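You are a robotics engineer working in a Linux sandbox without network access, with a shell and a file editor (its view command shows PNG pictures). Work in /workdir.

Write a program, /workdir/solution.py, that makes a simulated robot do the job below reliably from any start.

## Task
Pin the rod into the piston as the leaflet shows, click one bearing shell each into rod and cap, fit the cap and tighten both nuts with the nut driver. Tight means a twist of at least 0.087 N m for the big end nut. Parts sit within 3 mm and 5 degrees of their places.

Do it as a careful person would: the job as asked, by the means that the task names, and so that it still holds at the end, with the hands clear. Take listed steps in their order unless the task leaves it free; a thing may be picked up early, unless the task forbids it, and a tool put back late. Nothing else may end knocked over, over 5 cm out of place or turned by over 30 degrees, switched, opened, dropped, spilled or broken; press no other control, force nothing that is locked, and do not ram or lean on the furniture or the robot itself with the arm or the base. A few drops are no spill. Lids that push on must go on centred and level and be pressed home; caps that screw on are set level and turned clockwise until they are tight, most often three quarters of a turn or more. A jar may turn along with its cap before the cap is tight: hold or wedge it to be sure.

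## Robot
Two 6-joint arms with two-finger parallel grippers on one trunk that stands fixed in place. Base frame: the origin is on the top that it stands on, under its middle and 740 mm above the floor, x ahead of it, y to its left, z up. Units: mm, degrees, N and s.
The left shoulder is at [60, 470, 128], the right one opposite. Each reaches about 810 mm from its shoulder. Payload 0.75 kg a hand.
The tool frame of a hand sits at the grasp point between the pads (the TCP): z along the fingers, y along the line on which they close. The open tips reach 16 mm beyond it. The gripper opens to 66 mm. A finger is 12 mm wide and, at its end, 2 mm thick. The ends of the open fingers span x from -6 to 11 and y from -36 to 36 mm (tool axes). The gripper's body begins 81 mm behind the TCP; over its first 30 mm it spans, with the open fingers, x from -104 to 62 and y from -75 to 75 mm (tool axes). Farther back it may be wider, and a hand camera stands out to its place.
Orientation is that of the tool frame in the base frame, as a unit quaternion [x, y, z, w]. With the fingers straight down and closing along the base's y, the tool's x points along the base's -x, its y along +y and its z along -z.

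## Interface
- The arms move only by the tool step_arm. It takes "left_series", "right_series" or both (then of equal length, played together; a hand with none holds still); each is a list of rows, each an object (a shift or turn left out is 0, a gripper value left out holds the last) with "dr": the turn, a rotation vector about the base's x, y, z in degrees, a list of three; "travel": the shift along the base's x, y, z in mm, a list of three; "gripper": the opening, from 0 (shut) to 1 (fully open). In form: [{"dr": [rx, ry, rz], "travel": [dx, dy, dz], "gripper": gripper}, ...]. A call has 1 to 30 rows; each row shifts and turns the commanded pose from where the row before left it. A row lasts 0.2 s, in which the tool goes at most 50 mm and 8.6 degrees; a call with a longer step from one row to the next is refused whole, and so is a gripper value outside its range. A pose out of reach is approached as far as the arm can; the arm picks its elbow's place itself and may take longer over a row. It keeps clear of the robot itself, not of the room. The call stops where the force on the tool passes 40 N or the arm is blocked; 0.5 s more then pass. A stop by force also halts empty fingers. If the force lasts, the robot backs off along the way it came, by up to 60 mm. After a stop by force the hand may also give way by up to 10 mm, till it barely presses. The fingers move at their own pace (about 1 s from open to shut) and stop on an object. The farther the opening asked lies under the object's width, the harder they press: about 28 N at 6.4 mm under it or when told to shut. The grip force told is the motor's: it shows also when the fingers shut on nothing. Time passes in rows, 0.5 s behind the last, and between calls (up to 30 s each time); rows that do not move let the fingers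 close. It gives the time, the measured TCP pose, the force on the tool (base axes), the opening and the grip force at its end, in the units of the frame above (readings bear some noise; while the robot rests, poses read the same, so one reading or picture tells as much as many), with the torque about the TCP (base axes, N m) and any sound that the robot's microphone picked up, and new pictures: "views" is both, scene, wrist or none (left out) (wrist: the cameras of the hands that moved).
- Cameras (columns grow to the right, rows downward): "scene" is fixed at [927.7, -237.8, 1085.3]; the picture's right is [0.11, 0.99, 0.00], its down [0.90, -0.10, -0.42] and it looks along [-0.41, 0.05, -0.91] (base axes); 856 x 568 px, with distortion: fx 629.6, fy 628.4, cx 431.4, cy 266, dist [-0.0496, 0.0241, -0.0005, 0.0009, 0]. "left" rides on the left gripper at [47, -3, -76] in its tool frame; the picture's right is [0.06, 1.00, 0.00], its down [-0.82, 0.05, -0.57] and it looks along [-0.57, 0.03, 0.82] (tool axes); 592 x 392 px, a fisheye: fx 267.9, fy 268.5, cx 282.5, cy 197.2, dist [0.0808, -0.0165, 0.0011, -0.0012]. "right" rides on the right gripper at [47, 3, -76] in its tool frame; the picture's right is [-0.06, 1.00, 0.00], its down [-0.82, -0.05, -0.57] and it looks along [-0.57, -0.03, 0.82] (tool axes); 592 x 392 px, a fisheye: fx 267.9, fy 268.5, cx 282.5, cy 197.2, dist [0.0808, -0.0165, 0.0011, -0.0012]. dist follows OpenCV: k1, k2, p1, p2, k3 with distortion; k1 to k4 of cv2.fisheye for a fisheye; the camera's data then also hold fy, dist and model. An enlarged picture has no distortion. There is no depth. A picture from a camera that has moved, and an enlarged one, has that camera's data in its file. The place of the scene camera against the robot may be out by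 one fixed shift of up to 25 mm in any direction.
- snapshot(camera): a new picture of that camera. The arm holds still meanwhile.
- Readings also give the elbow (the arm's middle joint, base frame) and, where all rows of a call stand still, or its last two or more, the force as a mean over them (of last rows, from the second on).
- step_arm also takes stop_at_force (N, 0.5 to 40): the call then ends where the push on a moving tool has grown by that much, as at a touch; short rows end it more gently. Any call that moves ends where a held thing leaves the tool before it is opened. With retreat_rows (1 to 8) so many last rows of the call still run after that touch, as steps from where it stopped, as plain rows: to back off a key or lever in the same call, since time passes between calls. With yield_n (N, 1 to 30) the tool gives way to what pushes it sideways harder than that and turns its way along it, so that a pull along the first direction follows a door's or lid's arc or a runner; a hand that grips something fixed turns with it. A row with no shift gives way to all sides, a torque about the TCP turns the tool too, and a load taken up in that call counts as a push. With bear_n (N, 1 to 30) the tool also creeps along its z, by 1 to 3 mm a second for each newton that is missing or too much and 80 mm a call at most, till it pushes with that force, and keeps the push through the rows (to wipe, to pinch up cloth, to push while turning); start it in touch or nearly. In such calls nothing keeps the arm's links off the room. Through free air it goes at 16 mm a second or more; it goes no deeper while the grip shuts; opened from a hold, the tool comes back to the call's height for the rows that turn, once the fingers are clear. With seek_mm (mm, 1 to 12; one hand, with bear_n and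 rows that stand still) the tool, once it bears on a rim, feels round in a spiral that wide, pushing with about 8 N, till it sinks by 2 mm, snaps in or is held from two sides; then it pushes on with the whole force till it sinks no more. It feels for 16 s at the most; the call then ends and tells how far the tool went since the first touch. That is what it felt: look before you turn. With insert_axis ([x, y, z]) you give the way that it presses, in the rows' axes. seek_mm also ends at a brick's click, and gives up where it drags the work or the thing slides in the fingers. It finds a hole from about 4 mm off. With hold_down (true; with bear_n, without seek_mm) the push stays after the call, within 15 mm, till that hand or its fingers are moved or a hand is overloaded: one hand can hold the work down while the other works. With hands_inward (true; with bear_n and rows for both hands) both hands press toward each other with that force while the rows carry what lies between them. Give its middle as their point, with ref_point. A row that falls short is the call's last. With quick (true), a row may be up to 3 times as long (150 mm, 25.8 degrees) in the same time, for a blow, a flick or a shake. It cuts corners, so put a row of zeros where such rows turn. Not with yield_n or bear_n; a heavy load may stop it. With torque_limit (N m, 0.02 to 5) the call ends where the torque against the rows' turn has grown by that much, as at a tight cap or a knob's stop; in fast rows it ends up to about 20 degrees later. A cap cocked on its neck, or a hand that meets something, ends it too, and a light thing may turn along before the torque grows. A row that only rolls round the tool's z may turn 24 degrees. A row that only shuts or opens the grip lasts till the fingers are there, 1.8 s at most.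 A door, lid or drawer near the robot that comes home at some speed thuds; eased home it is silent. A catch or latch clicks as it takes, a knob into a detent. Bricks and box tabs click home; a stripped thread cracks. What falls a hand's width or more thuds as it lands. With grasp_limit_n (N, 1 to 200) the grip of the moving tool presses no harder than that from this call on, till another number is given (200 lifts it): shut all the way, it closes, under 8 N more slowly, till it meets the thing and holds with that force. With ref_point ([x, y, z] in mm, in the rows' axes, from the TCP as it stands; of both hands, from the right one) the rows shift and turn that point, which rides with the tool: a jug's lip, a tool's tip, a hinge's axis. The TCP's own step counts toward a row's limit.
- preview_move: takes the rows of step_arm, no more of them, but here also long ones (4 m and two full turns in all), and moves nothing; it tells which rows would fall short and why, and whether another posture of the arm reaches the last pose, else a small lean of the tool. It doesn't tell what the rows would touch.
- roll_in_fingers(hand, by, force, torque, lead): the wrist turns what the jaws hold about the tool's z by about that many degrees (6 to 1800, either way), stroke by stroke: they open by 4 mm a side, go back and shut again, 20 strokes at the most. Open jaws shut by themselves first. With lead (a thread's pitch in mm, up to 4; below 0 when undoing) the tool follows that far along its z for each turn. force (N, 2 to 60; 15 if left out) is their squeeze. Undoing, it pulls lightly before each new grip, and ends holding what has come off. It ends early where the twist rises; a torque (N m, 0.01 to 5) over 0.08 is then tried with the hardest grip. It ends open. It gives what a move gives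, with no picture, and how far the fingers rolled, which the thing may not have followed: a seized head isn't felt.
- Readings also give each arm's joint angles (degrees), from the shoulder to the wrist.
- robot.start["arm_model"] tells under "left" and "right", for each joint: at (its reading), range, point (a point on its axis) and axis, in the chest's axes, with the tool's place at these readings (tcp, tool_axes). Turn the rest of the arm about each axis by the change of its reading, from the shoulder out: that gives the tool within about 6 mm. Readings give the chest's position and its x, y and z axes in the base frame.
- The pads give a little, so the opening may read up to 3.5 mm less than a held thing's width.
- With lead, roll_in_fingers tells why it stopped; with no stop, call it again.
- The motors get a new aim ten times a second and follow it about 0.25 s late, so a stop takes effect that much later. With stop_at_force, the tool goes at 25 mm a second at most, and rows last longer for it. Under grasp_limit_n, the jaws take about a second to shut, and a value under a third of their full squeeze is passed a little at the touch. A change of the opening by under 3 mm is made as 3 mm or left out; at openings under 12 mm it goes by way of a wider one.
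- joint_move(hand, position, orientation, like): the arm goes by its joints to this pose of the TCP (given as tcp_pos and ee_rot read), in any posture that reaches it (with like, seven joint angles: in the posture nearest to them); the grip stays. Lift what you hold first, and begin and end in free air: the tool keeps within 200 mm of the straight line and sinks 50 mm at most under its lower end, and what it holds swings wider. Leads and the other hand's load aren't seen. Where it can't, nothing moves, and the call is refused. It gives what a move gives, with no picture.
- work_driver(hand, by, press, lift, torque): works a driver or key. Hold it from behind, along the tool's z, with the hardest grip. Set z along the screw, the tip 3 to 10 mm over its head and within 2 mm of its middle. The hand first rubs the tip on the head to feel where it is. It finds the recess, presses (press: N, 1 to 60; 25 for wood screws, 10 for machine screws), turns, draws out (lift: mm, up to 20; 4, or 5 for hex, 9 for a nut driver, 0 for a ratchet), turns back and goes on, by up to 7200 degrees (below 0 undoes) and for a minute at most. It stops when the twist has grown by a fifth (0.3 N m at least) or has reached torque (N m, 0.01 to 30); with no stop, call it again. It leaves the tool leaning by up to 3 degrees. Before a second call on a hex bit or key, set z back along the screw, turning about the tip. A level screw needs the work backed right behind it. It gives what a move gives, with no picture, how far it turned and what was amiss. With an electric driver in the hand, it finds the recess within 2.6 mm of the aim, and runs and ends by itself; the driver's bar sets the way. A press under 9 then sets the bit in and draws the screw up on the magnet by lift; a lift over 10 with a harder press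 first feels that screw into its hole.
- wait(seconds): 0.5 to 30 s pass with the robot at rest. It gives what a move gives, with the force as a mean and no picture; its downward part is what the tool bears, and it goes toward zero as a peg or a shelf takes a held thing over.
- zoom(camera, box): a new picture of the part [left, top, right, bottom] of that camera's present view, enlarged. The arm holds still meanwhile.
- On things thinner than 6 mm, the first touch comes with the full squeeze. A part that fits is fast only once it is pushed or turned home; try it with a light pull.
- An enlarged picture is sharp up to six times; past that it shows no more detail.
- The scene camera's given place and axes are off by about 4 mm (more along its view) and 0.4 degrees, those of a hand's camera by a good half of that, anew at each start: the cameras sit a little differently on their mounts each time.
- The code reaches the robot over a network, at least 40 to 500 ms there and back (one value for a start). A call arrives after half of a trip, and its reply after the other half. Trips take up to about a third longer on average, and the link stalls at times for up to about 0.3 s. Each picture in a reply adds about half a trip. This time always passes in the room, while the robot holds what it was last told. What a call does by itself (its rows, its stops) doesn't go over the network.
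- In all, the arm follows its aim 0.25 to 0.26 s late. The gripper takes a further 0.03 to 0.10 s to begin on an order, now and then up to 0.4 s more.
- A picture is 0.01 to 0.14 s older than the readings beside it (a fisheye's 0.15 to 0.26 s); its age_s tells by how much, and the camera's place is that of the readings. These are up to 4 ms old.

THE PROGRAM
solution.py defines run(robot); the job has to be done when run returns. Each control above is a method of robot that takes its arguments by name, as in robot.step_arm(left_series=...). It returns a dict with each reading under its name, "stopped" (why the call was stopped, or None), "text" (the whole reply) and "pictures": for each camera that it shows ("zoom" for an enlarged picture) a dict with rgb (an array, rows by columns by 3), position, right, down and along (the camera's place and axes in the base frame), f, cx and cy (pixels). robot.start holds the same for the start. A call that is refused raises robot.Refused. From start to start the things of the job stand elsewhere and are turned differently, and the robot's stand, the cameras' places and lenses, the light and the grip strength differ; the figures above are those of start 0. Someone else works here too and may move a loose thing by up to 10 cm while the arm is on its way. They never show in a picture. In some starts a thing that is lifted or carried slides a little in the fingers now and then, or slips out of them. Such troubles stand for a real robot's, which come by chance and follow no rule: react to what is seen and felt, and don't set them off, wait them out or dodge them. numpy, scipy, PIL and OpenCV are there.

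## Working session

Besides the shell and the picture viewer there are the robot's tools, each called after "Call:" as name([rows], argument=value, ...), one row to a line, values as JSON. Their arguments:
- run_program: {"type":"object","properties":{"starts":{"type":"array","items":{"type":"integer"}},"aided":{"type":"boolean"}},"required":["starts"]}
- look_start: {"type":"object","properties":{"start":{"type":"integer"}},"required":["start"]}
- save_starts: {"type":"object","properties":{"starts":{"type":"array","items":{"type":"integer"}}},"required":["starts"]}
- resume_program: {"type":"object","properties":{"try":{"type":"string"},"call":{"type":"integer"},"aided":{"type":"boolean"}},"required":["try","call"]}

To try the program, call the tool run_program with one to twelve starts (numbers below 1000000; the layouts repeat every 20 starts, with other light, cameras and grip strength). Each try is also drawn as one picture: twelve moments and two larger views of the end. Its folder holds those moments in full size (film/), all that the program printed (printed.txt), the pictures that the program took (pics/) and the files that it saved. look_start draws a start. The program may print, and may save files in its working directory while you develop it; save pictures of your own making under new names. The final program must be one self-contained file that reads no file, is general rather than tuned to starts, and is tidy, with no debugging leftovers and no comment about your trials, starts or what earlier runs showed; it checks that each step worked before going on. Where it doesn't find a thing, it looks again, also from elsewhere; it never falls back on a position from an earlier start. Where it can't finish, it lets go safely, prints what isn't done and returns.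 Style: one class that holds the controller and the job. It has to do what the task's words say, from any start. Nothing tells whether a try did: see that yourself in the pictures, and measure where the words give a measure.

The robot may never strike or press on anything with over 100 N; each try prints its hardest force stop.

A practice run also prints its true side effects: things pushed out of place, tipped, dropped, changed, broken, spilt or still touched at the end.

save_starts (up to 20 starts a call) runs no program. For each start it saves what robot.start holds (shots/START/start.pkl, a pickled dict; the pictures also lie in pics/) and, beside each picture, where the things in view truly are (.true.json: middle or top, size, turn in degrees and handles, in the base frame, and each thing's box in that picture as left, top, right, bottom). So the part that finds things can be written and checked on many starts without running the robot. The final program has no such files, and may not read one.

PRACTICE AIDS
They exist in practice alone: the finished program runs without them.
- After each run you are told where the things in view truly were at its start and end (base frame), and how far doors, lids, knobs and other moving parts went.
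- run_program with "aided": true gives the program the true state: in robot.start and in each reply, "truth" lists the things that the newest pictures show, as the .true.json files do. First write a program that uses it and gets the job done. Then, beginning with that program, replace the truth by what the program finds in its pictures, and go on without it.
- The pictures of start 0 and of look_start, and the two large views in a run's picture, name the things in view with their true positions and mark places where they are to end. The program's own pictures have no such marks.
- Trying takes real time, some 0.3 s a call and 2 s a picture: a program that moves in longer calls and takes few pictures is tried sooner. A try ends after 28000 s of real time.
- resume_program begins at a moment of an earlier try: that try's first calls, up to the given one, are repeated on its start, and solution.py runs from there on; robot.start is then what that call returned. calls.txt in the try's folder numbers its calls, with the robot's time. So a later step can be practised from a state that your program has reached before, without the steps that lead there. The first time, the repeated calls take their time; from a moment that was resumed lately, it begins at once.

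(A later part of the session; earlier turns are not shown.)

```bash
cd /workdir; cat src/d_arm.py; cat dev/dv.py; cat dev/ed.py; cat dev/x_drop.py
```

```text
# ---------------------------------------------------------------- the arms
# A posture is six joint angles in degrees, told as for the right arm. Functions of postures take any number of them.

SIDES = ("left", "right")
OTHER = {"left": "right", "right": "left"}
SHOULDERS = {"left": np.array([60.0, 470, 128]), "right": np.array([60.0, -470, 128])}
ELBOW, FOREARM, HAND_LENGTH = np.array([60.0, 0, 300]), 300.0, 199.7
JOINT_RANGE = np.array([(-73, 73), (-95, 64), (33, 165), (-168, 168), (12, 112), (-168, 168)], float)
JOINT_ENDS = np.array([(-75, 75), (-100, 68), (19, 170), (-170, 170), (10, 118), (-170, 170)], float)
JOINT_SIGNS = {"left": np.array([-1, 1, 1, -1, 1, -1]), "right": np.ones(6)}
LEVERS = np.array([9, 9, 7, 3, 4, 2.0])
COMPLIANCE = np.array([0.55, 0.2, 0.18, 0.73, 0.39, 2.6])
ARM_BOXES = [np.array([(-14, 20, -18, 18, 60, 282), (-16, 70, -38, 38, 282, 318)], float),
             np.array([(-15, 15, -45, 45, -14, 30), (-25, 25, -25, 25, 30, 170), (-32, 32, -32, 32, 170, 320)], float)]
ROOM_BOXES = np.array([(-70, 70, -70, 70, 0, 900), (-300, 480, -1100, -640, 0, 320)], float)
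FOOT_BOXES = np.array([(-100, 100, -100, 100, -128, -90), (-55, 55, -55, 55, -90, 45)], float)


def links(side, posture):
    """The poses of upper arm, forearm and tool in the base frame."""
    q = np.asarray(posture, float).T
    upper = pose(SHOULDERS[side]) @ spin(2, q[0]) @ spin(1, q[1])
    fore = upper @ pose(ELBOW) @ spin(1, q[2])
    return upper, fore, fore @ pose(FOREARM * Z) @ spin(2, q[3]) @ spin(1, q[4]) @ spin(2, q[5]) @ pose(HAND_LENGTH * Z)


def tool_pose(side, posture):
    return links(side, posture)[2]


def jacobian(side, posture):
    """The tool's twist, in its own axes, for a degree of each joint."""
    back = inv(tool_pose(side, posture))
    return np.array([twist_of(back @ T) * 100 for T in tool_pose(side, posture + 0.01 * np.eye(6))]).T


def posture_for(side, T):
    """The posture that gives the tool this pose in the base frame, with a straight elbow where it is too far."""
    x, y, z = (T[..., :3, 3] - HAND_LENGTH * T[..., :3, 2] - SHOULDERS[side]).T
    upper, offset = norm(ELBOW), np.degrees(np.arctan2(ELBOW[0], ELBOW[2]))
    bend = np.arccos(np.clip((x * x + y * y + z * z - upper ** 2 - FOREARM ** 2) / (2 * upper * FOREARM), -1, 1))
    lean = np.arctan2(np.hypot(x, y), z) - np.arctan2(FOREARM * np.sin(bend), upper + FOREARM * np.cos(bend))
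    heading, lean, bend = np.degrees([np.arctan2(y, x), lean, bend])
    W = spin(1, -lean - bend) @ spin(2, -heading) @ T
    wrist = np.degrees([np.arctan2(W[..., 1, 2], W[..., 0, 2]), np.arccos(W[..., 2, 2].clip(-1, 1)),
                        np.arctan2(W[..., 2, 1], -W[..., 2, 0])])
    return np.array([heading, lean - offset, bend + offset, *wrist]).T


def joint_room(posture, ends=JOINT_RANGE):
    """How many degrees the nearest joint is from the end of the range in which it works well, or from other ends."""
    return np.minimum(posture - ends[:, 0], ends[:, 1] - posture).min(-1)


def sag(posture):
    """How far the joints hang beyond their command under the arm's weight."""
    upper, fore, tool = (T[..., :3, :3] for T in links("right", posture))
    hand, across = tool @ [-0.1, 0, 1], upper[..., 1]
    axes = Z, across, across, fore[..., 2], unit(np.cross(fore[..., 2], tool[..., 2])), tool[..., 2]
    loads = (hand, upper @ [0.21, 0, 0.83] + 0.56 * fore[..., 2] + 0.13 * hand, 0.44 * fore[..., 2] + 0.09 * hand,
             0.43 * hand, 0.23 * hand, 1.7 * hand)
    return np.stack([np.cross(load, axis)[..., 2] for axis, load in zip(axes, loads)], -1)


def slack(posture, moves):
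    """How far the command has to lead each joint to get it through its friction, on moves of this size."""
    full = [0.15, 0.28, 0.48, 0.19, 0.23, 0.18] + np.abs(sag(posture)) * [0, 0.5, 0, 0.2, 0, 0]
    return full - [-0.02, 0.12, 0.16, 0.16, 0.15, 0.1] * np.exp(-np.abs(moves) / [0.15, 0.2, 0.3, 0.3, 0.3, 0.3])


def give(side, posture, force, point=PAD):
    """How far the joints give under a force, told in the tool's axes, on a point of the tool."""
    return COMPLIANCE * (jacobian(side, posture).T @ np.r_[force * 0.0573, np.cross(point, force) / 1000])


def read_pose(reply, side):
    return pose(reply[side + "_tcp_pos"], Rotation.from_quat(reply[side + "_ee_rot"]).as_rotvec(degrees=True))


def read_posture(reply, side):
    """The joint readings, made finer by the reading of the tool's pose."""
    q = np.delete(np.array(reply[side + "_joint angles"], float), 2) * JOINT_SIGNS[side]
    weights = 1 / np.array([0.1, 0.1, 0.1, 0.04, 0.04, 0.04])
    miss = twist_of(inv(tool_pose(side, q)) @ read_pose(reply, side))
    return q + np.linalg.lstsq(np.r_[jacobian(side, q) * weights[:, None], np.eye(6) / 0.04],
                               np.r_[miss * weights, np.zeros(6)], rcond=None)[0]


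# ---------------------------------------------------------------- keeping clear

def box_points(boxes, step):
    """Points all over the faces of boxes."""
    out = []
    for box in boxes:
        grid = np.stack(np.meshgrid(*[np.linspace(a, b, int((b - a) / step) + 2) for a, b in box.reshape(3, 2)]), -1)
        grid = grid.reshape(-1, 3)
        out.append(grid[np.isclose(np.repeat(grid, 2, 1), box).any(1)])
    return np.concatenate(out)


def bundled(points, pads, size=16):
    """A body of points, each with a padding, sorted into small bundles that can be passed over when far."""
    groups = [np.arange(len(points))]
    while max(map(len, groups)) > size:
        group = groups.pop(int(np.argmax([len(g) for g in groups])))
        groups += np.array_split(group[np.argsort(points[group, np.ptp(points[group], axis=0).argmax()])], 2)
    index = np.array([np.resize(g, size) for g in groups])
    points, pads = points[index].astype(np.float32), np.broadcast_to(pads, len(points))[index].astype(np.float32)
    centres = points.mean(1)
    return Record(points=points, pads=pads, centres=centres,
                  radii=(np.linalg.norm(points - centres[:, None], axis=2) + pads).max(1))


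@functools.cache
def hand_body(gap):
    """The hand, padded the more the farther from the fingertips."""
    heights = np.r_[16.1, 13:-10:-3, -12:-77:-6]
    sections = np.array(FINGER_SECTIONS)[::-1]
    sections = np.array([heights] + [np.interp(heights, sections[:, 0], sections[:, k]) for k in range(1, 5)]).T
    points = [box_points([np.array([x0, x1, gap / 2 + y0, gap / 2 + y1, z, z])], 4 if z > -12 else 9)
              for z, x0, x1, y0, y1 in sections]
    points = np.unique(np.concatenate(points), axis=0)
    points = np.r_[points, points * [1, -1, 1], box_points(PALM_BOXES, 16)]
    return bundled(points, 0.045 * (PAD[2] - points[:, 2]))


def forearm_body():
    """A flat fork at the elbow, and round from there on."""
    fork, axis = box_points(ARM_BOXES[1][:1], 22), np.outer(np.linspace(30, 300, 28), Z)
    return bundled(np.r_[fork, axis], np.r_[np.full(len(fork), 5), np.interp(axis[:, 2], (100, 190), (30, 39))])


ARM_BODIES = [bundled(box_points(ARM_BOXES[0], 22), 6.0), forearm_body()]


def obstacles(placed):
    """(pose, boxes) pairs as the ways into each box's own frame and its half sizes."""
    boxes = [(T, box.reshape(3, 2)) for T, some in placed for box in np.asarray(some, float).reshape(-1, 6)]
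    return Record(back=np.array([inv(T @ pose(box.mean(1))) for T, box in boxes], np.float32)[:, :3],
                  half=np.array([np.ptp(box, axis=1) / 2 for _, box in boxes], np.float32))


def box_distance(points, half):
    beyond = np.abs(points) - half
    outside = np.maximum(beyond, 0)
    inside = np.minimum(np.maximum(np.maximum(beyond[..., 0], beyond[..., 1]), beyond[..., 2]), 0)
    return np.sqrt(np.einsum("...i,...i", outside, outside)) + inside


def clearance(poses, body, boxes, far):
    """How near a body comes to the boxes at each of its poses, up to the distance far."""
    poses = poses.reshape(-1, 1, 4, 4)
    if len(poses) > 1000:
        return np.concatenate([clearance(some, body, boxes, far) for some in np.array_split(poses, len(poses) // 500)])
    local = boxes.back @ poses.astype(np.float32)
    out = np.full(len(local), float(far))
    middle = body.centres.mean(0)
    size = (np.linalg.norm(body.centres - middle, axis=1) + body.radii).max()
    n, b = np.nonzero(box_distance(local[..., :3] @ middle + local[..., 3], boxes.half) < size + far)
    R, shift, half = local[n, b, :, :3].transpose(0, 2, 1), local[n, b, None, :, 3], boxes.half[b, None]
    k, c = np.nonzero(box_distance(body.centres @ R + shift, half) < body.radii + far)
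    np.minimum.at(out, n[k], (box_distance(body.points[c] @ R[k] + shift[k], half[k]) - body.pads[c]).min(1))
    return out


OWN_FOREARM = obstacles([(np.eye(4), (-25, 25, -25, 25, 0, 215))])


def arm_clearance(side, postures, base, boxes, far):
    """How near the links of an arm on this base come to the boxes, or its hand to them."""
    upper, fore, tool = links(side, np.atleast_2d(postures))
    return np.min([clearance(base @ upper, ARM_BODIES[0], boxes, far), clearance(base @ fore, ARM_BODIES[1], boxes, far),
                   clearance(np.linalg.solve(fore, tool), hand_body(66), OWN_FOREARM, max(far - 20, 0)) + 20], 0)


def between(a, b, step):
    """Postures from a to b, without a, about step mm apart."""
    return np.linspace(a, b, int(norm((b - a) * LEVERS) / step) + 2)[1:]


def plan_path(start, goal, room, margin):
    """Postures between which the arm can go straight and keep the margin (less near ends that have less), or None."""
    ends = np.array([start, goal])
    have = room(ends) - 0.5
    dice = np.random.default_rng(0)

    def free_part(a, b):
        way = between(a, b, 14)
        away = np.linalg.norm((way[:, None] - ends) * LEVERS, axis=2)
        good = room(way) >= np.minimum(margin, (have + 0.15 * np.maximum(away - 25, 0)).min(1))
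        return way if good.all() else way[:good.argmin()]

    def free(a, b):
        way = free_part(a, b)
        return len(way) and np.allclose(way[-1], b)

    def grow(tree, aim):
        near = min(tree, key=lambda path: norm((path[-1] - aim) * LEVERS))
        way = free_part(near[-1], aim)
        arrived = len(way) and np.allclose(way[-1], aim)
        if len(way) > 2 or arrived:
            tree.append(near + [way[-1 if arrived else -2]])
        return arrived

    trees = [[start]], [[goal]]
    path = [start, goal] if free(start, goal) else None
    for count in range(400 * (path is None)):
        tree, other = trees[count % 2], trees[1 - count % 2]
        aim = start + (goal - start) * dice.random() + dice.normal(size=6) * (40 + count) / np.sqrt(LEVERS * 3)
        aim = (aim - [0, 15, 0, 0, 0, 0]).clip(*JOINT_RANGE.T)
        grow(tree, aim)
        if len(tree) > 1 and grow(other, tree[-1][-1]):
            path = trees[0][-1] + trees[1][-1][-2::-1]
            break
    for _ in range(30 * (path is not None and len(path) > 2)):
        i, j = np.sort(dice.choice(len(path) - 1, 2, replace=False))
        a, b = (path[k] + (path[k + 1] - path[k]) * share
                for k, share in zip((i, j), dice.uniform(-0.3, 1.3, 2).clip(0, 1)))
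        if free(a, b):
            path = path[:i + 1] + [a, b] + path[j + 1:]
    return path
"""dev wrapper: logging, checkpoints, overlays"""
import pickle, time, os, glob
from tools import *
from rec import Rec
import core
np.set_printoptions(precision=2,suppress=True,linewidth=200)
def describe(T):
    z=T[:3,2]; return 'tilt %.0f head %.0f'%(np.degrees(np.arccos(np.clip(-z[2],-1,1))),np.degrees(np.arctan2(z[1],z[0])))+' x '+str(T[:3,0])+' at '+str(T[:3,3].round(0))
class Dev(PistonJob):
    overlays=True; time_limit=2300
    def log(s,*a):
        with open('log.txt','a') as f: print(f'[{s.robot.n-1} t{getattr(s,"t",0):.0f}]',*a,file=f)
    def take_in(s,r):
        s.t=r['t']; s.reply=r
        if s.t>s.time_limit: s.log('TIME LIMIT'); raise TimeoutError('dev time limit')
        for l in r.get('text','').split('\n'):
            if any(w in l for w in ('sound','click','thud','crack','heard')): s.log('SOUND',l,repr(r.get('heard')))
        if r.get('stopped'): s.log('STOP',r['stopped'])
        return super().take_in(r)
    def match(s,*a,**o):
        s.last_fit=super().match(*a,**o); return s.last_fit
    def draw(s,views,names,marks,f=None,tag=''):
        th={n:Record(**vars(t)) for n,t in s.things.items()}
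        if f:
            for n in f.poses: th[n].pose=f.poses[n]
        for v in views:
            order=[*names,*marks]; order+=[n for n in th if th[n].shape is not None and n not in order]
            B=[(th[n].shape if n in (*names,*marks) else blind(th[n].shape),world_pose(th,n)) for n in order]
            im=np.concatenate([v.picture['rgb'],overlay(v.picture,world_pose(th,v.carrier),B,1,6)],1)
            Image.fromarray(im).save(f'look_{s.robot.n-1:04d}_{v.carrier.split()[0]}{tag}.jpg',quality=88)
    def recognise(s,views,names,marks=('board',),**o):
        t=time.process_time(); ok=super().recognise(views,names,marks,**o); f=s.last_fit
        s.log('look',' '.join(v.carrier.split()[0] for v in views),'ok' if not ok and f.share>0.6 else 'FAIL',' '.join(f'{n}:{a:.2f}/{b}' for n,(a,b) in f.match.items()),f'{time.process_time()-t:.1f}s')
        for k,n in enumerate(f.poses):
            if n!='scene camera' and np.abs(f.twists[6*k:6*k+6]).max()>0.6: s.log('     ',n,f.twists[6*k:6*k+6])
        if s.overlays: s.draw(views,names,marks,f)
        return ok
    def rediscover(s,views,name,*a,**o):
        t=time.process_time(); b=s.things.get(name); ok=super().rediscover(views,name,*a,**o)
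        s.log('rediscover',name,ok,twist_of(inv(b.pose)@s.things[name].pose) if ok and b else '',f'{time.process_time()-t:.1f}s')
        if s.overlays and s.things.get(name): s.draw(views,[name],('board',),None,'_re')
        return ok
    def settle(s,side,goal,*a,**o):
        n=s.robot.n; m=super().settle(side,goal,*a,**o); s.log('settle',side,f'{m:.2f} in {s.robot.n-n}'); return m
    def fingers(s,side,gap,*a,**o):
        g=super().fingers(side,gap,*a,**o); s.log('fingers',side,gap,'->',g,'force',s.reply[side+'_gripper_force']); return g
    def move(s,side,goal,push=None):
        a=s.arms[side]; aim=s.posture(side,goal); moves=aim-a.posture
        r=super().move(side,goal,push)
        if push is not None and np.any(push): s.log('   push',push,'miss',s.miss(side,goal,PAD),'at',apply(s.things[side].pose,PAD),'F',r[side+'_ft_force'])
        with open('moves.pkl','ab') as f: pickle.dump(dict(n=s.robot.n-1,side=side,aim=aim,moves=moves,push=push,cmd=posture_for(side,a.command),q=a.posture,bias=a.bias,play=a.play,held=[n for n in PARTS if n in s.things and s.holder(n)==side]),f)
        return r
    def choose(s,name,*a,**o):
        t=time.process_time(); c=super().choose(name,*a,**o)
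        if c is None: s.log('choose',name,'NONE 0.0',f'{time.process_time()-t:.1f}s'); return c
        s.log('choose',name,c.side[0]+(c.go.func.__name__[0] if c.go else 'd'),round(float(c.costs.min()),1),c.grip.width,describe(s.where(name)@c.grip.poses[c.costs.argmin()]),f'{time.process_time()-t:.1f}s'); return c
    def advance(s,name,T,way,*a,**o):
        r=super().advance(name,T,way,*a,**o); s.log('advance',name,'to',T[:3,3],'short %.1f'%r,'off',twist_of(inv(T)@s.where(name))); return r
    def travel(s,side,goal,*a,**o):
        t=time.process_time(); n=s.robot.n; super().travel(side,goal,*a,**o); s.log('travel',side,describe(s.things[side].pose),f'{time.process_time()-t:.1f}s')
    def save(s,tag):
        d={k:v for k,v in vars(s).items() if k not in('robot','reply','models','last_fit','handling')}
        pickle.dump(d,open(f'ck_{tag}.pkl','wb')); s.log('checkpoint',tag)
    done=0; stop_at=99
    def steps(s):
        for k,(text,step) in enumerate(super().steps()):
            if s.done<=k<s.stop_at: s.log('=== STEP',k,text); yield text,step
    def attempt(s,step,tries):
        def logged():
            try: return step()
            except Exception as e:
                import traceback; s.log('TROUBLE',repr(e),' < '.join(f'{f.name}:{f.lineno}' for f in traceback.extract_tb(e.__traceback__)[::-1][:5])); raise
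        r=super().attempt(logged,tries)
        if not r and step!=s.withdraw: s.done+=1; s.save(f's{s.done}')
        return r
    def offset(s,name,T):
        o=super().offset(name,T)
        if norm(o[1])<15 and norm(o[0])<30: s.log('   offset',name,o.ravel())
        return o
    def rod_offset(s): o=super().rod_offset(); s.log('   rod offset',o); return o
    def stroke(s,side,centre,T,angle,*a):
        g=super().stroke(side,centre,T,angle,*a); s.log('stroke',angle,'gap',g); return g
    def widest_arc(s,*a):
        r=super().widest_arc(*a); s.log('arc',r[0],describe(r[1]),r[2]); return r
    def follow_board(s):
        b=s.arms['left'].base; super().follow_board(); s.log('follow_board',twist_of(b@inv(s.arms['left'].base)))
    def inspect(s,name,place):
        s.log('inspect',name,np.round(place)); return super().inspect(name,place)
    def shift(s,name,*a):
        s.log('shift',name,s.where(name)[:3,3]); r=super().shift(name,*a); s.log('shifted',r,s.where(name)[:3,3]); return r
    def pinch(s,side,name):
        r=super().pinch(side,name); T=r[2].poses[0]; s.log('choose pinch',side,'%.1f'%r[0],describe(T),'y',T[:3,1],s.posture(side,T).round()); return r
    def locate(s,name):
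        l=name in s.lost; super().locate(name)
        if l: s.log('located',name,twist_of(s.where(name)))
    def off(s,side,goal): return twist_of(inv(goal)@s.things[side].pose)
    def shot(s,camera,points=None,tag=''):
        v=s.view(camera,points); Image.fromarray(v.picture['rgb']).save(f'shot_{s.robot.n-1:04d}_{camera}{tag}.jpg',quality=90); return v
def begin(robot,ck=None):
    robot=Rec(robot); J=Dev(robot)
    if ck:
        d=pickle.load(open(ck,'rb')); vars(J).update(d)
        robot.n=int([l for l in open(os.path.dirname(ck)+'/log.txt') if l.strip().endswith('checkpoint '+os.path.basename(ck)[3:-4])][0][1:].split()[0])+1
        for a in J.arms.values():
            if np.shape(getattr(a,'friction_doubt',0))!=(12,12): a.friction_doubt=FRICTION_DOUBT; a.bias=a.bias*0; a.play=a.play*0
        for n in J.things:
            if n in J.models: J.things[n].shape=J.models[n].shape
    return J
def sub(f,a,b,n=1):
    f='/workdir/'+({'m':'src/b_models.py','c':'src/c_fit.py','d':'src/d_arm.py','e':'src/e_job.py','f':'src/f_steps.py','g':'src/g_leaflet.py','a':'src/a_geometry.py','dv':'dev/dv.py'}.get(f,f))
    s=open(f).read(); assert s.count(a)>=1,(f,a); assert n==0 or s.count(a)==1,('many',f,a); open(f,'w').write(s.replace(a,b))
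def method(f,name,text):
    """replaces a method (or appends it)"""
    import re
    f='/workdir/'+({'e':'src/e_job.py','f':'src/f_steps.py','g':'src/g_leaflet.py'}.get(f,f)); s=open(f).read()
    m=re.search(r'^    def '+name+r'\(.*?(?=^\n    def |^\n    # ----|\Z)',s,re.S|re.M)
    text=text.strip('\n')+'\n'
    open(f,'w').write(s[:m.start()]+text+s[m.end():] if m else s+'\n'+text)
from dv import *
class Drop(Dev):
    time_limit=1700
    def drop(s,side):
        name=s.load(side); s.drops.pop(name); s.log('DROP',name,twist_of(s.where(name)))
        g=(s.arms[side].gap+5)/66
        s.robot.step_arm(**{side+'_series':[{'gripper':min(g,1)},{},{}]})
        s.take_in(s.robot.step_arm(**{side+'_series':[{'gripper':0}]}))
        s.log('NOT DROPPED',s.arms[side].gap)
    def follow(s,side,corners,step,**o):
        if s.drops.get(s.load(side))=='way':
            super().follow(side,corners[:int(len(corners)*s.dice.uniform(0.1,1))+1],step,**o); s.drop(side)
        return super().follow(side,corners,step,**o)
    def lift(s,name,way):
        super().lift(name,way)
        if s.drops.get(name)=='lift': s.drop(s.holder(name))
def run(robot):
    k=int(os.getcwd().split('start')[-1]); J=Drop(Rec(robot)); J.dice=np.random.default_rng(k)
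    J.drops={n:J.dice.choice(['way','lift']) for n in PARTS}; J.log(J.drops)
    def only_fetch(name,lift,places,before):
        def step():
            if name in NUTS and not J.holder(name): J.lost.add(name)
            side,k=J.fetch(name,lift,places,before)
            J.travel(side,J.tool_for(name,pose(before[0])@pose(10*Z)@places[k]))
            J.log('ARRIVED',name)
        return step
    def driver():
        if 'driver' in J.drops: only_fetch('driver',[38*Z],pose((0,31,200))@SIXTHS,[15*Z])()
        J.stow_driver()
    J.attempt(J.prepare,2)
    if k%2: steps=[('piston',J.turn_piston),('rod',J.set_rod),('pin',J.insert_pin)]
    else: steps=[('shell',lambda:J.fit_shell('shell 1','cap')),('nut',only_fetch('nut 1',[20*Z],pose((0,31,197))@spin(2,range(0,60,10)),[15*Z])),('driver',driver),
        ('cap',only_fetch('cap',[38*Z],pose(171*Z)@spin(0,180)@HALVES,[35*Z]))]
    for text,step in steps:
        J.log('=== STEP',text); r=J.attempt(step,4); J.log('RESULT',text,r); print('RESULT',text,r)
        J.attempt(J.withdraw,1)
        if r and text=='piston': J.put('piston',spin(2,180),HOME_DOUBTS['piston']); J.lost.discard('piston'); J.set_rod=None
        if r and k%2:
            rest=[('rod',only_fetch('rod',[42*Z],pose(166*Z)@HALVES,[42*Z])),('pin',only_fetch('pin',[25*Z],pose((-15,0,46))@spin(2,180)@spin(0,range(0,360,5)),[-46*X]))]
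            for t2,s2 in rest[['piston','rod','pin'].index(text):]:
                J.log('=== STEP',t2); r=J.attempt(s2,4); J.log('RESULT',t2,r); print('RESULT',t2,r); J.attempt(J.withdraw,1)
            break
```

```bash
cd /workdir; grep -h STOP runs/05[6-9]*/log.txt runs/06*/log.txt | cut -c1-220 | head -40; echo; for d in runs/063*; do echo $d $(grep -E "RESULT" $d/log.txt | cut -d' ' -f4- | tr '\n' '|'); done
```

```text
[636 t934] STOP stopped in row 4 (left hand): the held thing left the tool; the commanded pose is now the measured one
[790 t1215] STOP stopped in row 8 (left hand): the held thing left the tool; the commanded pose is now the measured one
[63 t89] STOP stopped in row 8 (left hand): the held thing left the tool; the commanded pose is now the measured one
[97 t146] STOP stopped in row 2 (right hand): the arm was blocked (arm near the robot's body); the commanded pose is now the measured one
[229 t351] STOP stopped in row 2 (right hand): the arm was blocked (arm near the robot's body); the commanded pose is now the measured one
[426 t666] STOP stopped (right hand): the held thing left the tool; the commanded pose is now the measured one
[880 t1260] STOP stopped in row 4 (right hand): the held thing left the tool; the commanded pose is now the measured one
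[885 t1266] STOP stopped in row 4 (right hand): the held thing left the tool; the commanded pose is now the measured one
[329 t467] STOP stopped in row 9 (left hand): the held thing left the tool; the commanded pose is now the measured one
[379 t606] STOP stopped in row 20 (left hand): the held thing left the tool; the commanded pose is now the measured one
[463 t814] STOP stopped in row 16 (right hand): the arm was blocked (hand on the other arm); the commanded pose is now the measured one
[466 t819] STOP stopped in row 10 (right hand): the arm was blocked (hand on the other arm); the commanded pose is now the measured one
[468 t822] STOP stopped in row 2 (right hand): the arm was blocked (hand on the other arm); the commanded pose is now the measured one

runs/063_start10 shell None|nut None|driver no hand can bring the driver to its place|cap no hand can bring the cap to its place|
runs/063_start13 piston there is no free way for the left arm|rod None|pin None|
runs/063_start17 piston no hand can bring the piston to its place|rod the rod is not to be found|pin None|
runs/063_start2 shell None|nut None|driver None|cap no hand can bring the cap to its place|
runs/063_start3 piston no hand can bring the piston to its place|rod None|pin None|
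runs/063_start4 shell None|nut None|driver None|cap None|
runs/063_start6 shell None|nut None|driver the driver is not to be found|cap None|
runs/063_start9 piston None|rod None|pin None|
```

```bash
cd /workdir; cat src/b_models.py | sed -n 1,210p; cat dev/off.py; cat /tmp/p16.py
```

```text
# ---------------------------------------------------------------- the things of the job
# The world is the board's frame: its origin lies on the table under the piston's axis, x runs along
# the wrist pin away from the robot and y along the board towards the nut driver.

BOARD_TOP, PIN_HEIGHT, ROD_LENGTH, STUD_Y, STUD_TOP, CAP_BOSS, NUT_HEIGHT = 15.0, 46.0, 120.0, 31.0, 31.0, 24.0, 9.0
SHELL_BORE, SPLIT_FACE, PITCH, SOCKET_DEPTH, HOLDER_DEPTH = 21.2, 165.3, 1.0, 8.1, 30.0
HOMES = {"piston": (0, 0, 0), "rod": (-70, -160, 151.6), "pin": (60, -150, 34.5), "cap": (-70, 160, 48),
         "shell 1": (60, -270, 46.1), "shell 2": (-40, -270, 46.1), "driver": (20, 280, BOARD_TOP)}
LOADS = {"piston": (3.4, 33), "rod": (4.0, -52), "pin": (0.8, 0), "cap": (1.6, -14), "driver": (0.6, 55)}  # N, and at which z
GROUND_BOXES = np.array([(-900, 900, -1200, 1200, -100, 0), (-170, 130, -340, 340, 0, BOARD_TOP)])


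def ground_at(place):
    """The height of the board or the table under a place."""
    return BOARD_TOP * (abs(place[0] + 20) < 150 and abs(place[1]) < 340)


def both_sides(outline):
    outline = np.array(outline, float)
    return np.r_[outline, (outline * [-1, 1])[::-1]]


def mirrored(boxes, axis):
    """Boxes (x0, x1, y0, y1, z0, z1) together with their mirror images."""
    boxes = np.array(boxes, float).reshape(-1, 3, 2)
    images = boxes.copy()
    images[:, axis] = -boxes[:, axis, ::-1]
    return np.r_[boxes, images].reshape(-1, 6)


def shifted(boxes, x, y):
    return np.array(boxes, float).reshape(-1, 6) + [x, x, y, y, 0, 0]


def blind(shape):
    """A solid that only hides what lies behind it."""
    return trimmed(shape, np.zeros(len(shape.points), bool))


def see_through(shape):
    """The edges of a solid, which hide nothing."""
    return Record(**dict(vars(shape), triangles=shape.triangles[:0], facing=shape.facing[:0]))


def model(shapes, boxes):
    """What a thing looks like, and the boxes that the hands keep out of."""
    return Record(shape=joined(shapes), boxes=np.array(boxes, float).reshape(-1, 6))


def board_model():
    def vee(width, mouth, top, bottom):
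        return [(width, BOARD_TOP), (width, top), (mouth, top), (0, bottom), (-mouth, top), (-width, top),
                (-width, BOARD_TOP)]

    def at(name, *shapes):
        return moved(pose((*HOMES[name][:2], 0)), joined(shapes))

    shapes = [prism(rectangle(-170, 130, -340, 340), 2, 0, 13.5, step=4, bare=(0,)),
              marking(rectangle(108.8, 125, -85, 85), 2, 15.2, 1, step=3), block(-46, 46, -56, 56, 15, 29)]
    for s in (-1, 1):
        shapes.append(prism(np.array([(40.2, 29), (56, 29), (56, 161), (44, 161), (40.2, 153)]) * [s, 1], 0, -22, 22))
        shapes += [prism(np.array([(11.2, 133), (22, 133), (22, 161), (15, 161), (11.2, 153)]) * [t, 1],
                         1, s * 32, s * 40.2) for t in (-1, 1)]
        shapes += [at("rod", block(-20.8, 20.8, s * 27.1, s * 39.7, 15, 129.3)),
                   at("pin", prism(vee(16.4, 8.3, 31, 23), 0, s * 12, s * 20))]
    shapes += [at("rod", block(-20.8, 20.8, -27.1, 27.1, 15, 42.7)), at("cap", block(-15.8, 15.8, -34.9, 34.9, 15, 18.3)),
               at("driver", block(-20, 20, -20, 20, 15, 45), marking(arc(8.65), 2, 45, 1))]
    shapes += [at(name, prism(vee(29.3, 21.2, 37, 16), 0, -6, 6)) for name in ("shell 1", "shell 2")]
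    boxes = [[(-46, 46, -56, 56, 0, 29), (57, 63, 137, 143, 0, 20), (57, 63, 187, 193, 0, 20)],
             mirrored([(-22, 22, 40.2, 56, 0, 161), *mirrored([(11.2, 22, 32, 45, 133, 161)], 0)], 1),
             shifted([*mirrored([(-21, 21, 27, 40, 0, 130)], 1), (-21, 21, -40, 40, 0, 43)], *HOMES["rod"][:2]),
             shifted(mirrored([(12, 20, -16.4, 16.4, 0, 31)], 0), *HOMES["pin"][:2]),
             shifted((-16, 16, -35, 35, 0, 19), *HOMES["cap"][:2]),
             shifted((-20, 20, -20, 20, 0, 45), *HOMES["driver"][:2])]
    boxes += [shifted((-6, 6, -29.3, 29.3, 0, 37), *HOMES[name][:2]) for name in ("shell 1", "shell 2")]
    return model(shapes, np.concatenate(boxes))


def piston_model():
    """It stands on its crown. A ring shuts the bore at -x, so the pin goes in at +x."""
    shapes = [lathe([(36, 15), (36, 30)], 2, count=48), marking(arc(7, centre=(0, PIN_HEIGHT)), 0, -28.8, -1)]
    for s in (-1, 1):
        boss = both_sides([(18, 30), (15.8, 55), (8, 62)])
        shapes += [see_through(prism(boss, 0, s * 10.9, s * 29)), blind(prism(boss, 0, s * 10.9, s * 27)),
                   marking(arc(10.15, centre=(0, PIN_HEIGHT)), 0, s * 29, s),
                   marking(arc(9.1, centre=(0, PIN_HEIGHT)), 0, s * 10.9, -s),
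                   prism(np.r_[arc(36, 50.3, 129.7, 11), arc(31.8, 136.3, 43.7, 11)] * [1, s], 2, 30, 67)]
        webs = joined([block(s * 20, s * 22.9, t * 15, t * 24.5, 30, 56) for t in (-1, 1)])
        shapes.append(trimmed(webs, (webs.points[:, 2] > 55.9) & (np.abs(np.abs(webs.points[:, 1]) - 19) < 3.5)))
    return model(shapes, [(-35, 35, -10, 10, 15, 30), (-30, 30, -20, 20, 15, 30),
                          *mirrored([(10.9, 29, -16.5, 16.5, 15, 55), (10.9, 29, -11, 11, 15, 62),
                                     (20, 23, -25, 25, 15, 56)], 0),
                          *mirrored([(-23, 23, 22, 29, 15, 67), (-14, 14, 29, 36, 15, 67), (-20, 20, 29, 33, 15, 67)], 1)])


def rod_model():
    """Its origin is the middle of the big end; z runs along the studs and x along the bores."""
    big_end = np.r_[[(12, -40.1), (26.3, -21.7), (39, -21.7), (39, 0)], arc(23.5, 0, -180, 25),
                    [(-39, 0), (-39, -21.7), (-26.3, -21.7), (-12, -40.1)]]
    shapes = [prism(big_end, 0, -10, 10, step=1), prism(both_sides([(12, -40.1), (8.1, -106.9)]), 0, -7, 7),
              lathe([(15.5, -10), (15.5, 10)], 0, (0, -ROD_LENGTH), step=1)]
    for s in (-1, 1):
        shapes += [lathe([(3, 0), (3, STUD_TOP - 1), (2, STUD_TOP)], 2, (0, s * STUD_Y), 16, step=0.7, crease=50),
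                   marking(arc(9.1, centre=(0, -ROD_LENGTH)), 0, s * 10, s)]
    return model(shapes, [(-10, 10, -15.5, 15.5, -135.5, -104.5), (-7, 7, -11, 11, -105, -40),
                          (-10, 10, -22, 22, -40, -22),
                          *mirrored([(-10, 10, 22, 39, -22, 0), (-3, 3, 28, 34, 0, STUD_TOP)], 1)])


def cap_model():
    """Its origin is the middle of its bore; z points out of the split face."""
    arch = prism(np.r_[[(17.5, -29), (21.5, -24), (23.51, -24)], arc(23.5, 0, -180, 25),
                       [(-23.51, -24), (-21.5, -24), (-17.5, -29)]], 0, -10, 10, step=1)
    shapes = [trimmed(arch, (np.abs(arch.points[:, 1]) < 23.2) | (arch.points[:, 2] > -3))]
    for s in (-1, 1):
        boss = prism(both_sides([(10, 23.5), (10, 35), (5, 39)]) * [1, s], 2, -CAP_BOSS, 0, step=1)
        hole = arc(3.45, count=16, centre=(0, s * STUD_Y))
        shapes += [trimmed(boss, np.abs(boss.points[:, 1]) > 23.8), marking(hole, 2, 0, 1), marking(hole, 2, -CAP_BOSS, -1)]
    return model(shapes, [(-10, 10, -21, 21, -29, -22), *mirrored([(-10, 10, 21, 39, -CAP_BOSS, 0)], 1)])


def shell_model():
    """It lies in its frame as the cap does."""
    return model([prism(np.r_[arc(23.5, 0, -180, 25), arc(SHELL_BORE, -180, 0, 25)], 0, -10.2, 10.2, step=1)]
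                 + [marking(rectangle(-10.2, 10.2, s * SHELL_BORE, s * 22.3), 2, 0, 1, step=1) for s in (-1, 1)],
                 [(-10.2, 10.2, -15, 15, -23.5, -SHELL_BORE), *mirrored([(-10.2, 10.2, 17, 23.5, -16, 0)], 1)])


def pin_model():
    return model([lathe([(7.6, -28), (9, -25.75), (9, 25.75), (7.6, 28)], 0, step=1, crease=50)]
                 + [marking(arc(5.43), 0, s * 28, s) for s in (-1, 1)], (-28, 28, -9, 9, -9, 9))


def hexagon(across, height):
    """Its flats face along x."""
    return lift(arc(across / np.sqrt(3), 30, 390, 6), 2, height)


def nut_model():
    holes = [marking(arc(3.27, count=24), 2, height, side, step=0.5) for height, side in ((0, -1), (NUT_HEIGHT, 1))]
    return model([loft([hexagon(10, 0), hexagon(10, NUT_HEIGHT)], step=0.5), *holes], (-5, 5, -5.5, 5.5, 0, NUT_HEIGHT))


def driver_model():
    """Its origin is the mouth of the socket, whose corners point along x; z runs up to the handle."""
    lobes = arc(1, count=36) * (1 - 0.07 * np.cos(np.radians(np.arange(36) * 60)))[:, None]
    handle = [lift(lobes * r, 2, z) for r, z in ((8.5, 39.2), (14.9, 45.9), (14.9, 91.8), (11.4, 98))]
    return model([loft(handle, crease=40, bare=(1, 2)), lathe([(4.3, 18.4), (4.3, 39.2)], 2, bare=(0,)),
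                  lathe([(7.8, 0), (7.8, 18.4), (6.3, 19.9)], 2, step=1, crease=60)],
                 [(-15, 15, -15, 15, 39, 98), (-7.5, 7.5, -7.5, 7.5, 0, 39)])


def leaflet_model():
    """Its frame lies in its face: the origin is the middle of the foot edge and z runs up the page."""
    card = block(-2, 0, -210, 210, 0, 304, step=6)
    return model([trimmed(card, card.points[:, 0] > -0.5), marking(rectangle(-202, 202, 7, 273), 0, 0.1, 1, step=8)],
                 [(-8, 0, -210, 210, 0, 304), (-90, 0, -210, 210, 0, 130)])


ON_SIDE = spin(1, 90)
RESTS = {  # the poses in which a part lies on flat ground, each with the turn after which it looks the same
    "piston": [(pose(-BOARD_TOP * Z), 180)], "rod": [(pose((52, 0, 10)) @ ON_SIDE, 360)],
    "pin": [(pose(9 * Z, -90 * Z), 180), (pose(28 * Z, -90 * Y), 1)],
    "cap": [(pose((14, 0, 10)) @ ON_SIDE, 360), (spin(0, 180), 180), (pose(29 * Z), 180)],
    "shell": [(pose((14, 0, 10.2)) @ ON_SIDE, 360), (spin(0, 180), 180), (pose(23.5 * Z), 180)],
    "driver": [(pose((0, 55, 13.8), 90 * X), 360)], "nut": [(np.eye(4), 60), (pose((0, -4.5, 5), 90 * Z) @ ON_SIDE, 180)]}
LEAFLET_LEAN = pose((96, 0, 1), (0, -29.5, 0))


# ---------------------------------------------------------------- the hand, in the tool's axes

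PAD = np.array([3.3, 0, 16.1])
FINGER_SECTIONS = [(16.1, -1.6, 8.2, 0, 0.8), (0, -7.3, 11.3, 1.7, 7.1), (-25, -16.4, 16.4, 4.3, 19.7),
                   (-40, -21.8, 19, 5.8, 26), (-46, -24, 24, 6.4, 42), (-76, -30, 22, 9, 42)]
FINGER_EDGES = [((8.23, 0.05, 16.43), (-1.6, -0.19, 15.83)), ((-1.6, -0.19, 15.83), (-19.2, 4.72, -32.8)),
                ((9.48, -0.06, 13.9), (15.86, 17.55, -20.9)), ((1.7, 1.9, -2.2), (-10.5, 5.24, -36.3)),
                ((2.1, 1.86, -1.8), (6.01, 4.0, -22.6)), ((9.0, 0.5, 12.3), (15.3, 4.08, -20.9))]
PALM_BOXES = np.array([(-22, 22, -76, 76, -111, -76), (34, 63, -17, 17, -98, -66), (-119, -60, -28, 28, -146, -89),
                       (-62, 36, -26, 26, -200, -105)], float)
CAMERA_MOUNTS = {"left": pose((47.1, -2.8, -75.5), (-28.07, -26.4, 83.6)),
                 "right": pose((46.94, 2.83, -76.07), (-26.84, -28.52, 90.2))}


def finger_rings(gap, side):
    return np.array([lift(rectangle(x0, x1, side * (gap / 2 + y0), side * (gap / 2 + y1)), 2, z)
                     for z, x0, x1, y0, y1 in FINGER_SECTIONS])


def hand_boxes(gap):
    fingers = [(b[1], b[2], gap / 2 + a[3], gap / 2 + b[4], b[0], a[0])
               for a, b in zip(FINGER_SECTIONS, FINGER_SECTIONS[1:])]
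    return np.r_[PALM_BOXES, mirrored(fingers, 1)]


@functools.cache
def hand_shape(gap):
    """The hand as something that hides things."""
    return blind(joined([loft(finger_rings(gap, s) * [1.04, 1, 1] + [0, 0, 0.6], step=99) for s in (-1, 1)]
                        + [block(*box, step=99) for box in PALM_BOXES[[0, 2, 3]]]))


def finger_lines(gap):
    """The edges of the fingers that the hand's own camera always sees."""
    lines = np.array([(np.array(line) + [0, gap / 2, 0]) * [1, s, 1] for line in FINGER_EDGES for s in (-1, 1)])
    shape = edge_points(np.concatenate([lines, np.tile(X, (len(lines), 2, 1))], 1), 1.0, 0)
    shape.left = shape.right = unit(CAMERA_MOUNTS["left"][:3, 3] - shape.points)
    shape.sharp[:] = True
    return shape
"""offline job from a checkpoint or a saved start"""
from dv import *
class Fake:
    n=0
    class Refused(Exception): pass
    def __init__(s,start): s.start=start
    def snapshot(s,camera): return s.start
def fresh(start):
    os.chdir('/tmp'); J=Dev(Fake(pickle.load(open(f'/workdir/shots/{start}/start.pkl','rb')))); J.log=lambda *a:print(*a); return J
def offline(ck,start=0):
    J=fresh(start); vars(J).update(pickle.load(open(ck,'rb')))
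    for a in J.arms.values():
        a.snags=getattr(a,"snags",[])
    for n in J.things:
        if n in J.models: J.things[n].shape=J.models[n].shape
    return J
def layout(k):
    """surveyed and parked"""
    f=f'/workdir/dev/cache/lay{k}.pkl'
    if not os.path.exists(f):
        J=fresh(k); v=J.view('scene'); J.find_board(v); J.find_leaflet(v); J.spot_nuts(v); print([J.where(n)[:3,3] for n in NUTS if n in J.things]); os.makedirs('/workdir/dev/cache',exist_ok=True)
        pickle.dump((J.where('leaflet'),J.things['scene camera'].pose,J.arms['left'].base),open(f,'wb'))
    J=fresh(k); L,C,B=pickle.load(open(f,'rb'))
    J.things['leaflet']=Record(pose=L,parent=None,shape=J.models['leaflet'].shape); J.put('scene camera',C,spread(1,0.1))
    B=inv(BOARD[k])
    for side in SIDES: J.arms[side].base=B; J.note_posture(side,PARKING[side].copy())
    return J
def why(J,side,T,gap,name):
    a=J.arms[side]; B=J.surroundings(side,(OTHER[side],name)); q=J.posture(side,T)
    r=np.minimum(q-JOINT_RANGE[:,0],JOINT_RANGE[:,1]-q)
    return 'room %.0f(j%d) hand %.1f arm %.0f'%(r.min(),r.argmin(),clearance(T[None],hand_body(gap),B,30)[0],arm_clearance(side,q+a.offsets,a.base,B,60)[0])
def stage(J,n):
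    """things as after step n"""
    J.things['piston'].pose=spin(2,180)
    if n>=2: J.things['rod'].pose=pose(166*Z)
    if n>=3: J.put('pin',pose(46*Z),spread(1,1),'piston')
    if n>=4: J.put('shell 1',np.eye(4),spread(1,1),'rod')
    if n>=5: J.put('shell 2',np.eye(4),spread(1,1),'cap')
    if n>=6: J.things['cap'].pose=pose(166*Z)@spin(0,180)
    return J
import sys; sys.path.insert(0,'/workdir/dev')
from dry import *
import io,contextlib
dice=np.random.default_rng(int(sys.argv[2]) if len(sys.argv)>2 else 0)
STEP={'piston':1,'rod':2,'pin':3,'shell 2':5,'shell 1':6,'cap':7,'nut 1':8,'driver':12}
for name in sys.argv[1].split(','):
  for ri,(rest,_) in enumerate(RESTS[name.split()[0]]):
    for rep in range(int(sys.argv[3]) if len(sys.argv)>3 else 4):
        k=int(dice.integers(20)); J=dry(k); a=STEP[name]
        if a>1: J.things['piston'].pose=spin(2,180)
        if a>2: J.things['rod'].pose=pose(166*Z)
        if a>7: J.put('cap',spin(0,180),spread(1,1),'rod')
        while True:
            p=dice.uniform((-160,-250,0),(110,250,0)); T=pose(p+15*Z,(0,0,dice.uniform(0,360)))@rest
            if clearance(T[None],J.body(name),J.surroundings('left',['right','ground',name]),9)[0]>5: break
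        J.put(name,T,spread(1,1)); t=time.time(); res='ok'
        step={1:J.turn_piston,2:J.set_rod,3:J.insert_pin,5:lambda:J.lay_shell(name,'rod'),6:lambda:J.lay_shell(name,'cap'),7:J.fit_cap,8:lambda:J.start_nut(name,1),12:J.stow_driver}[a]
        try: step()
        except Unfinished as e: res='!! '+str(e)
        print(name,'rest',ri,'lay',k,p[:2].round(),'yaw %.0f'%turn_of(T@inv(rest))[2],res,f'{time.time()-t:.0f}s','|'.join(' '.join(l.split()[len(name.split())+1:][:2]) for l in J.lines if l.startswith('choose')),flush=True)
```

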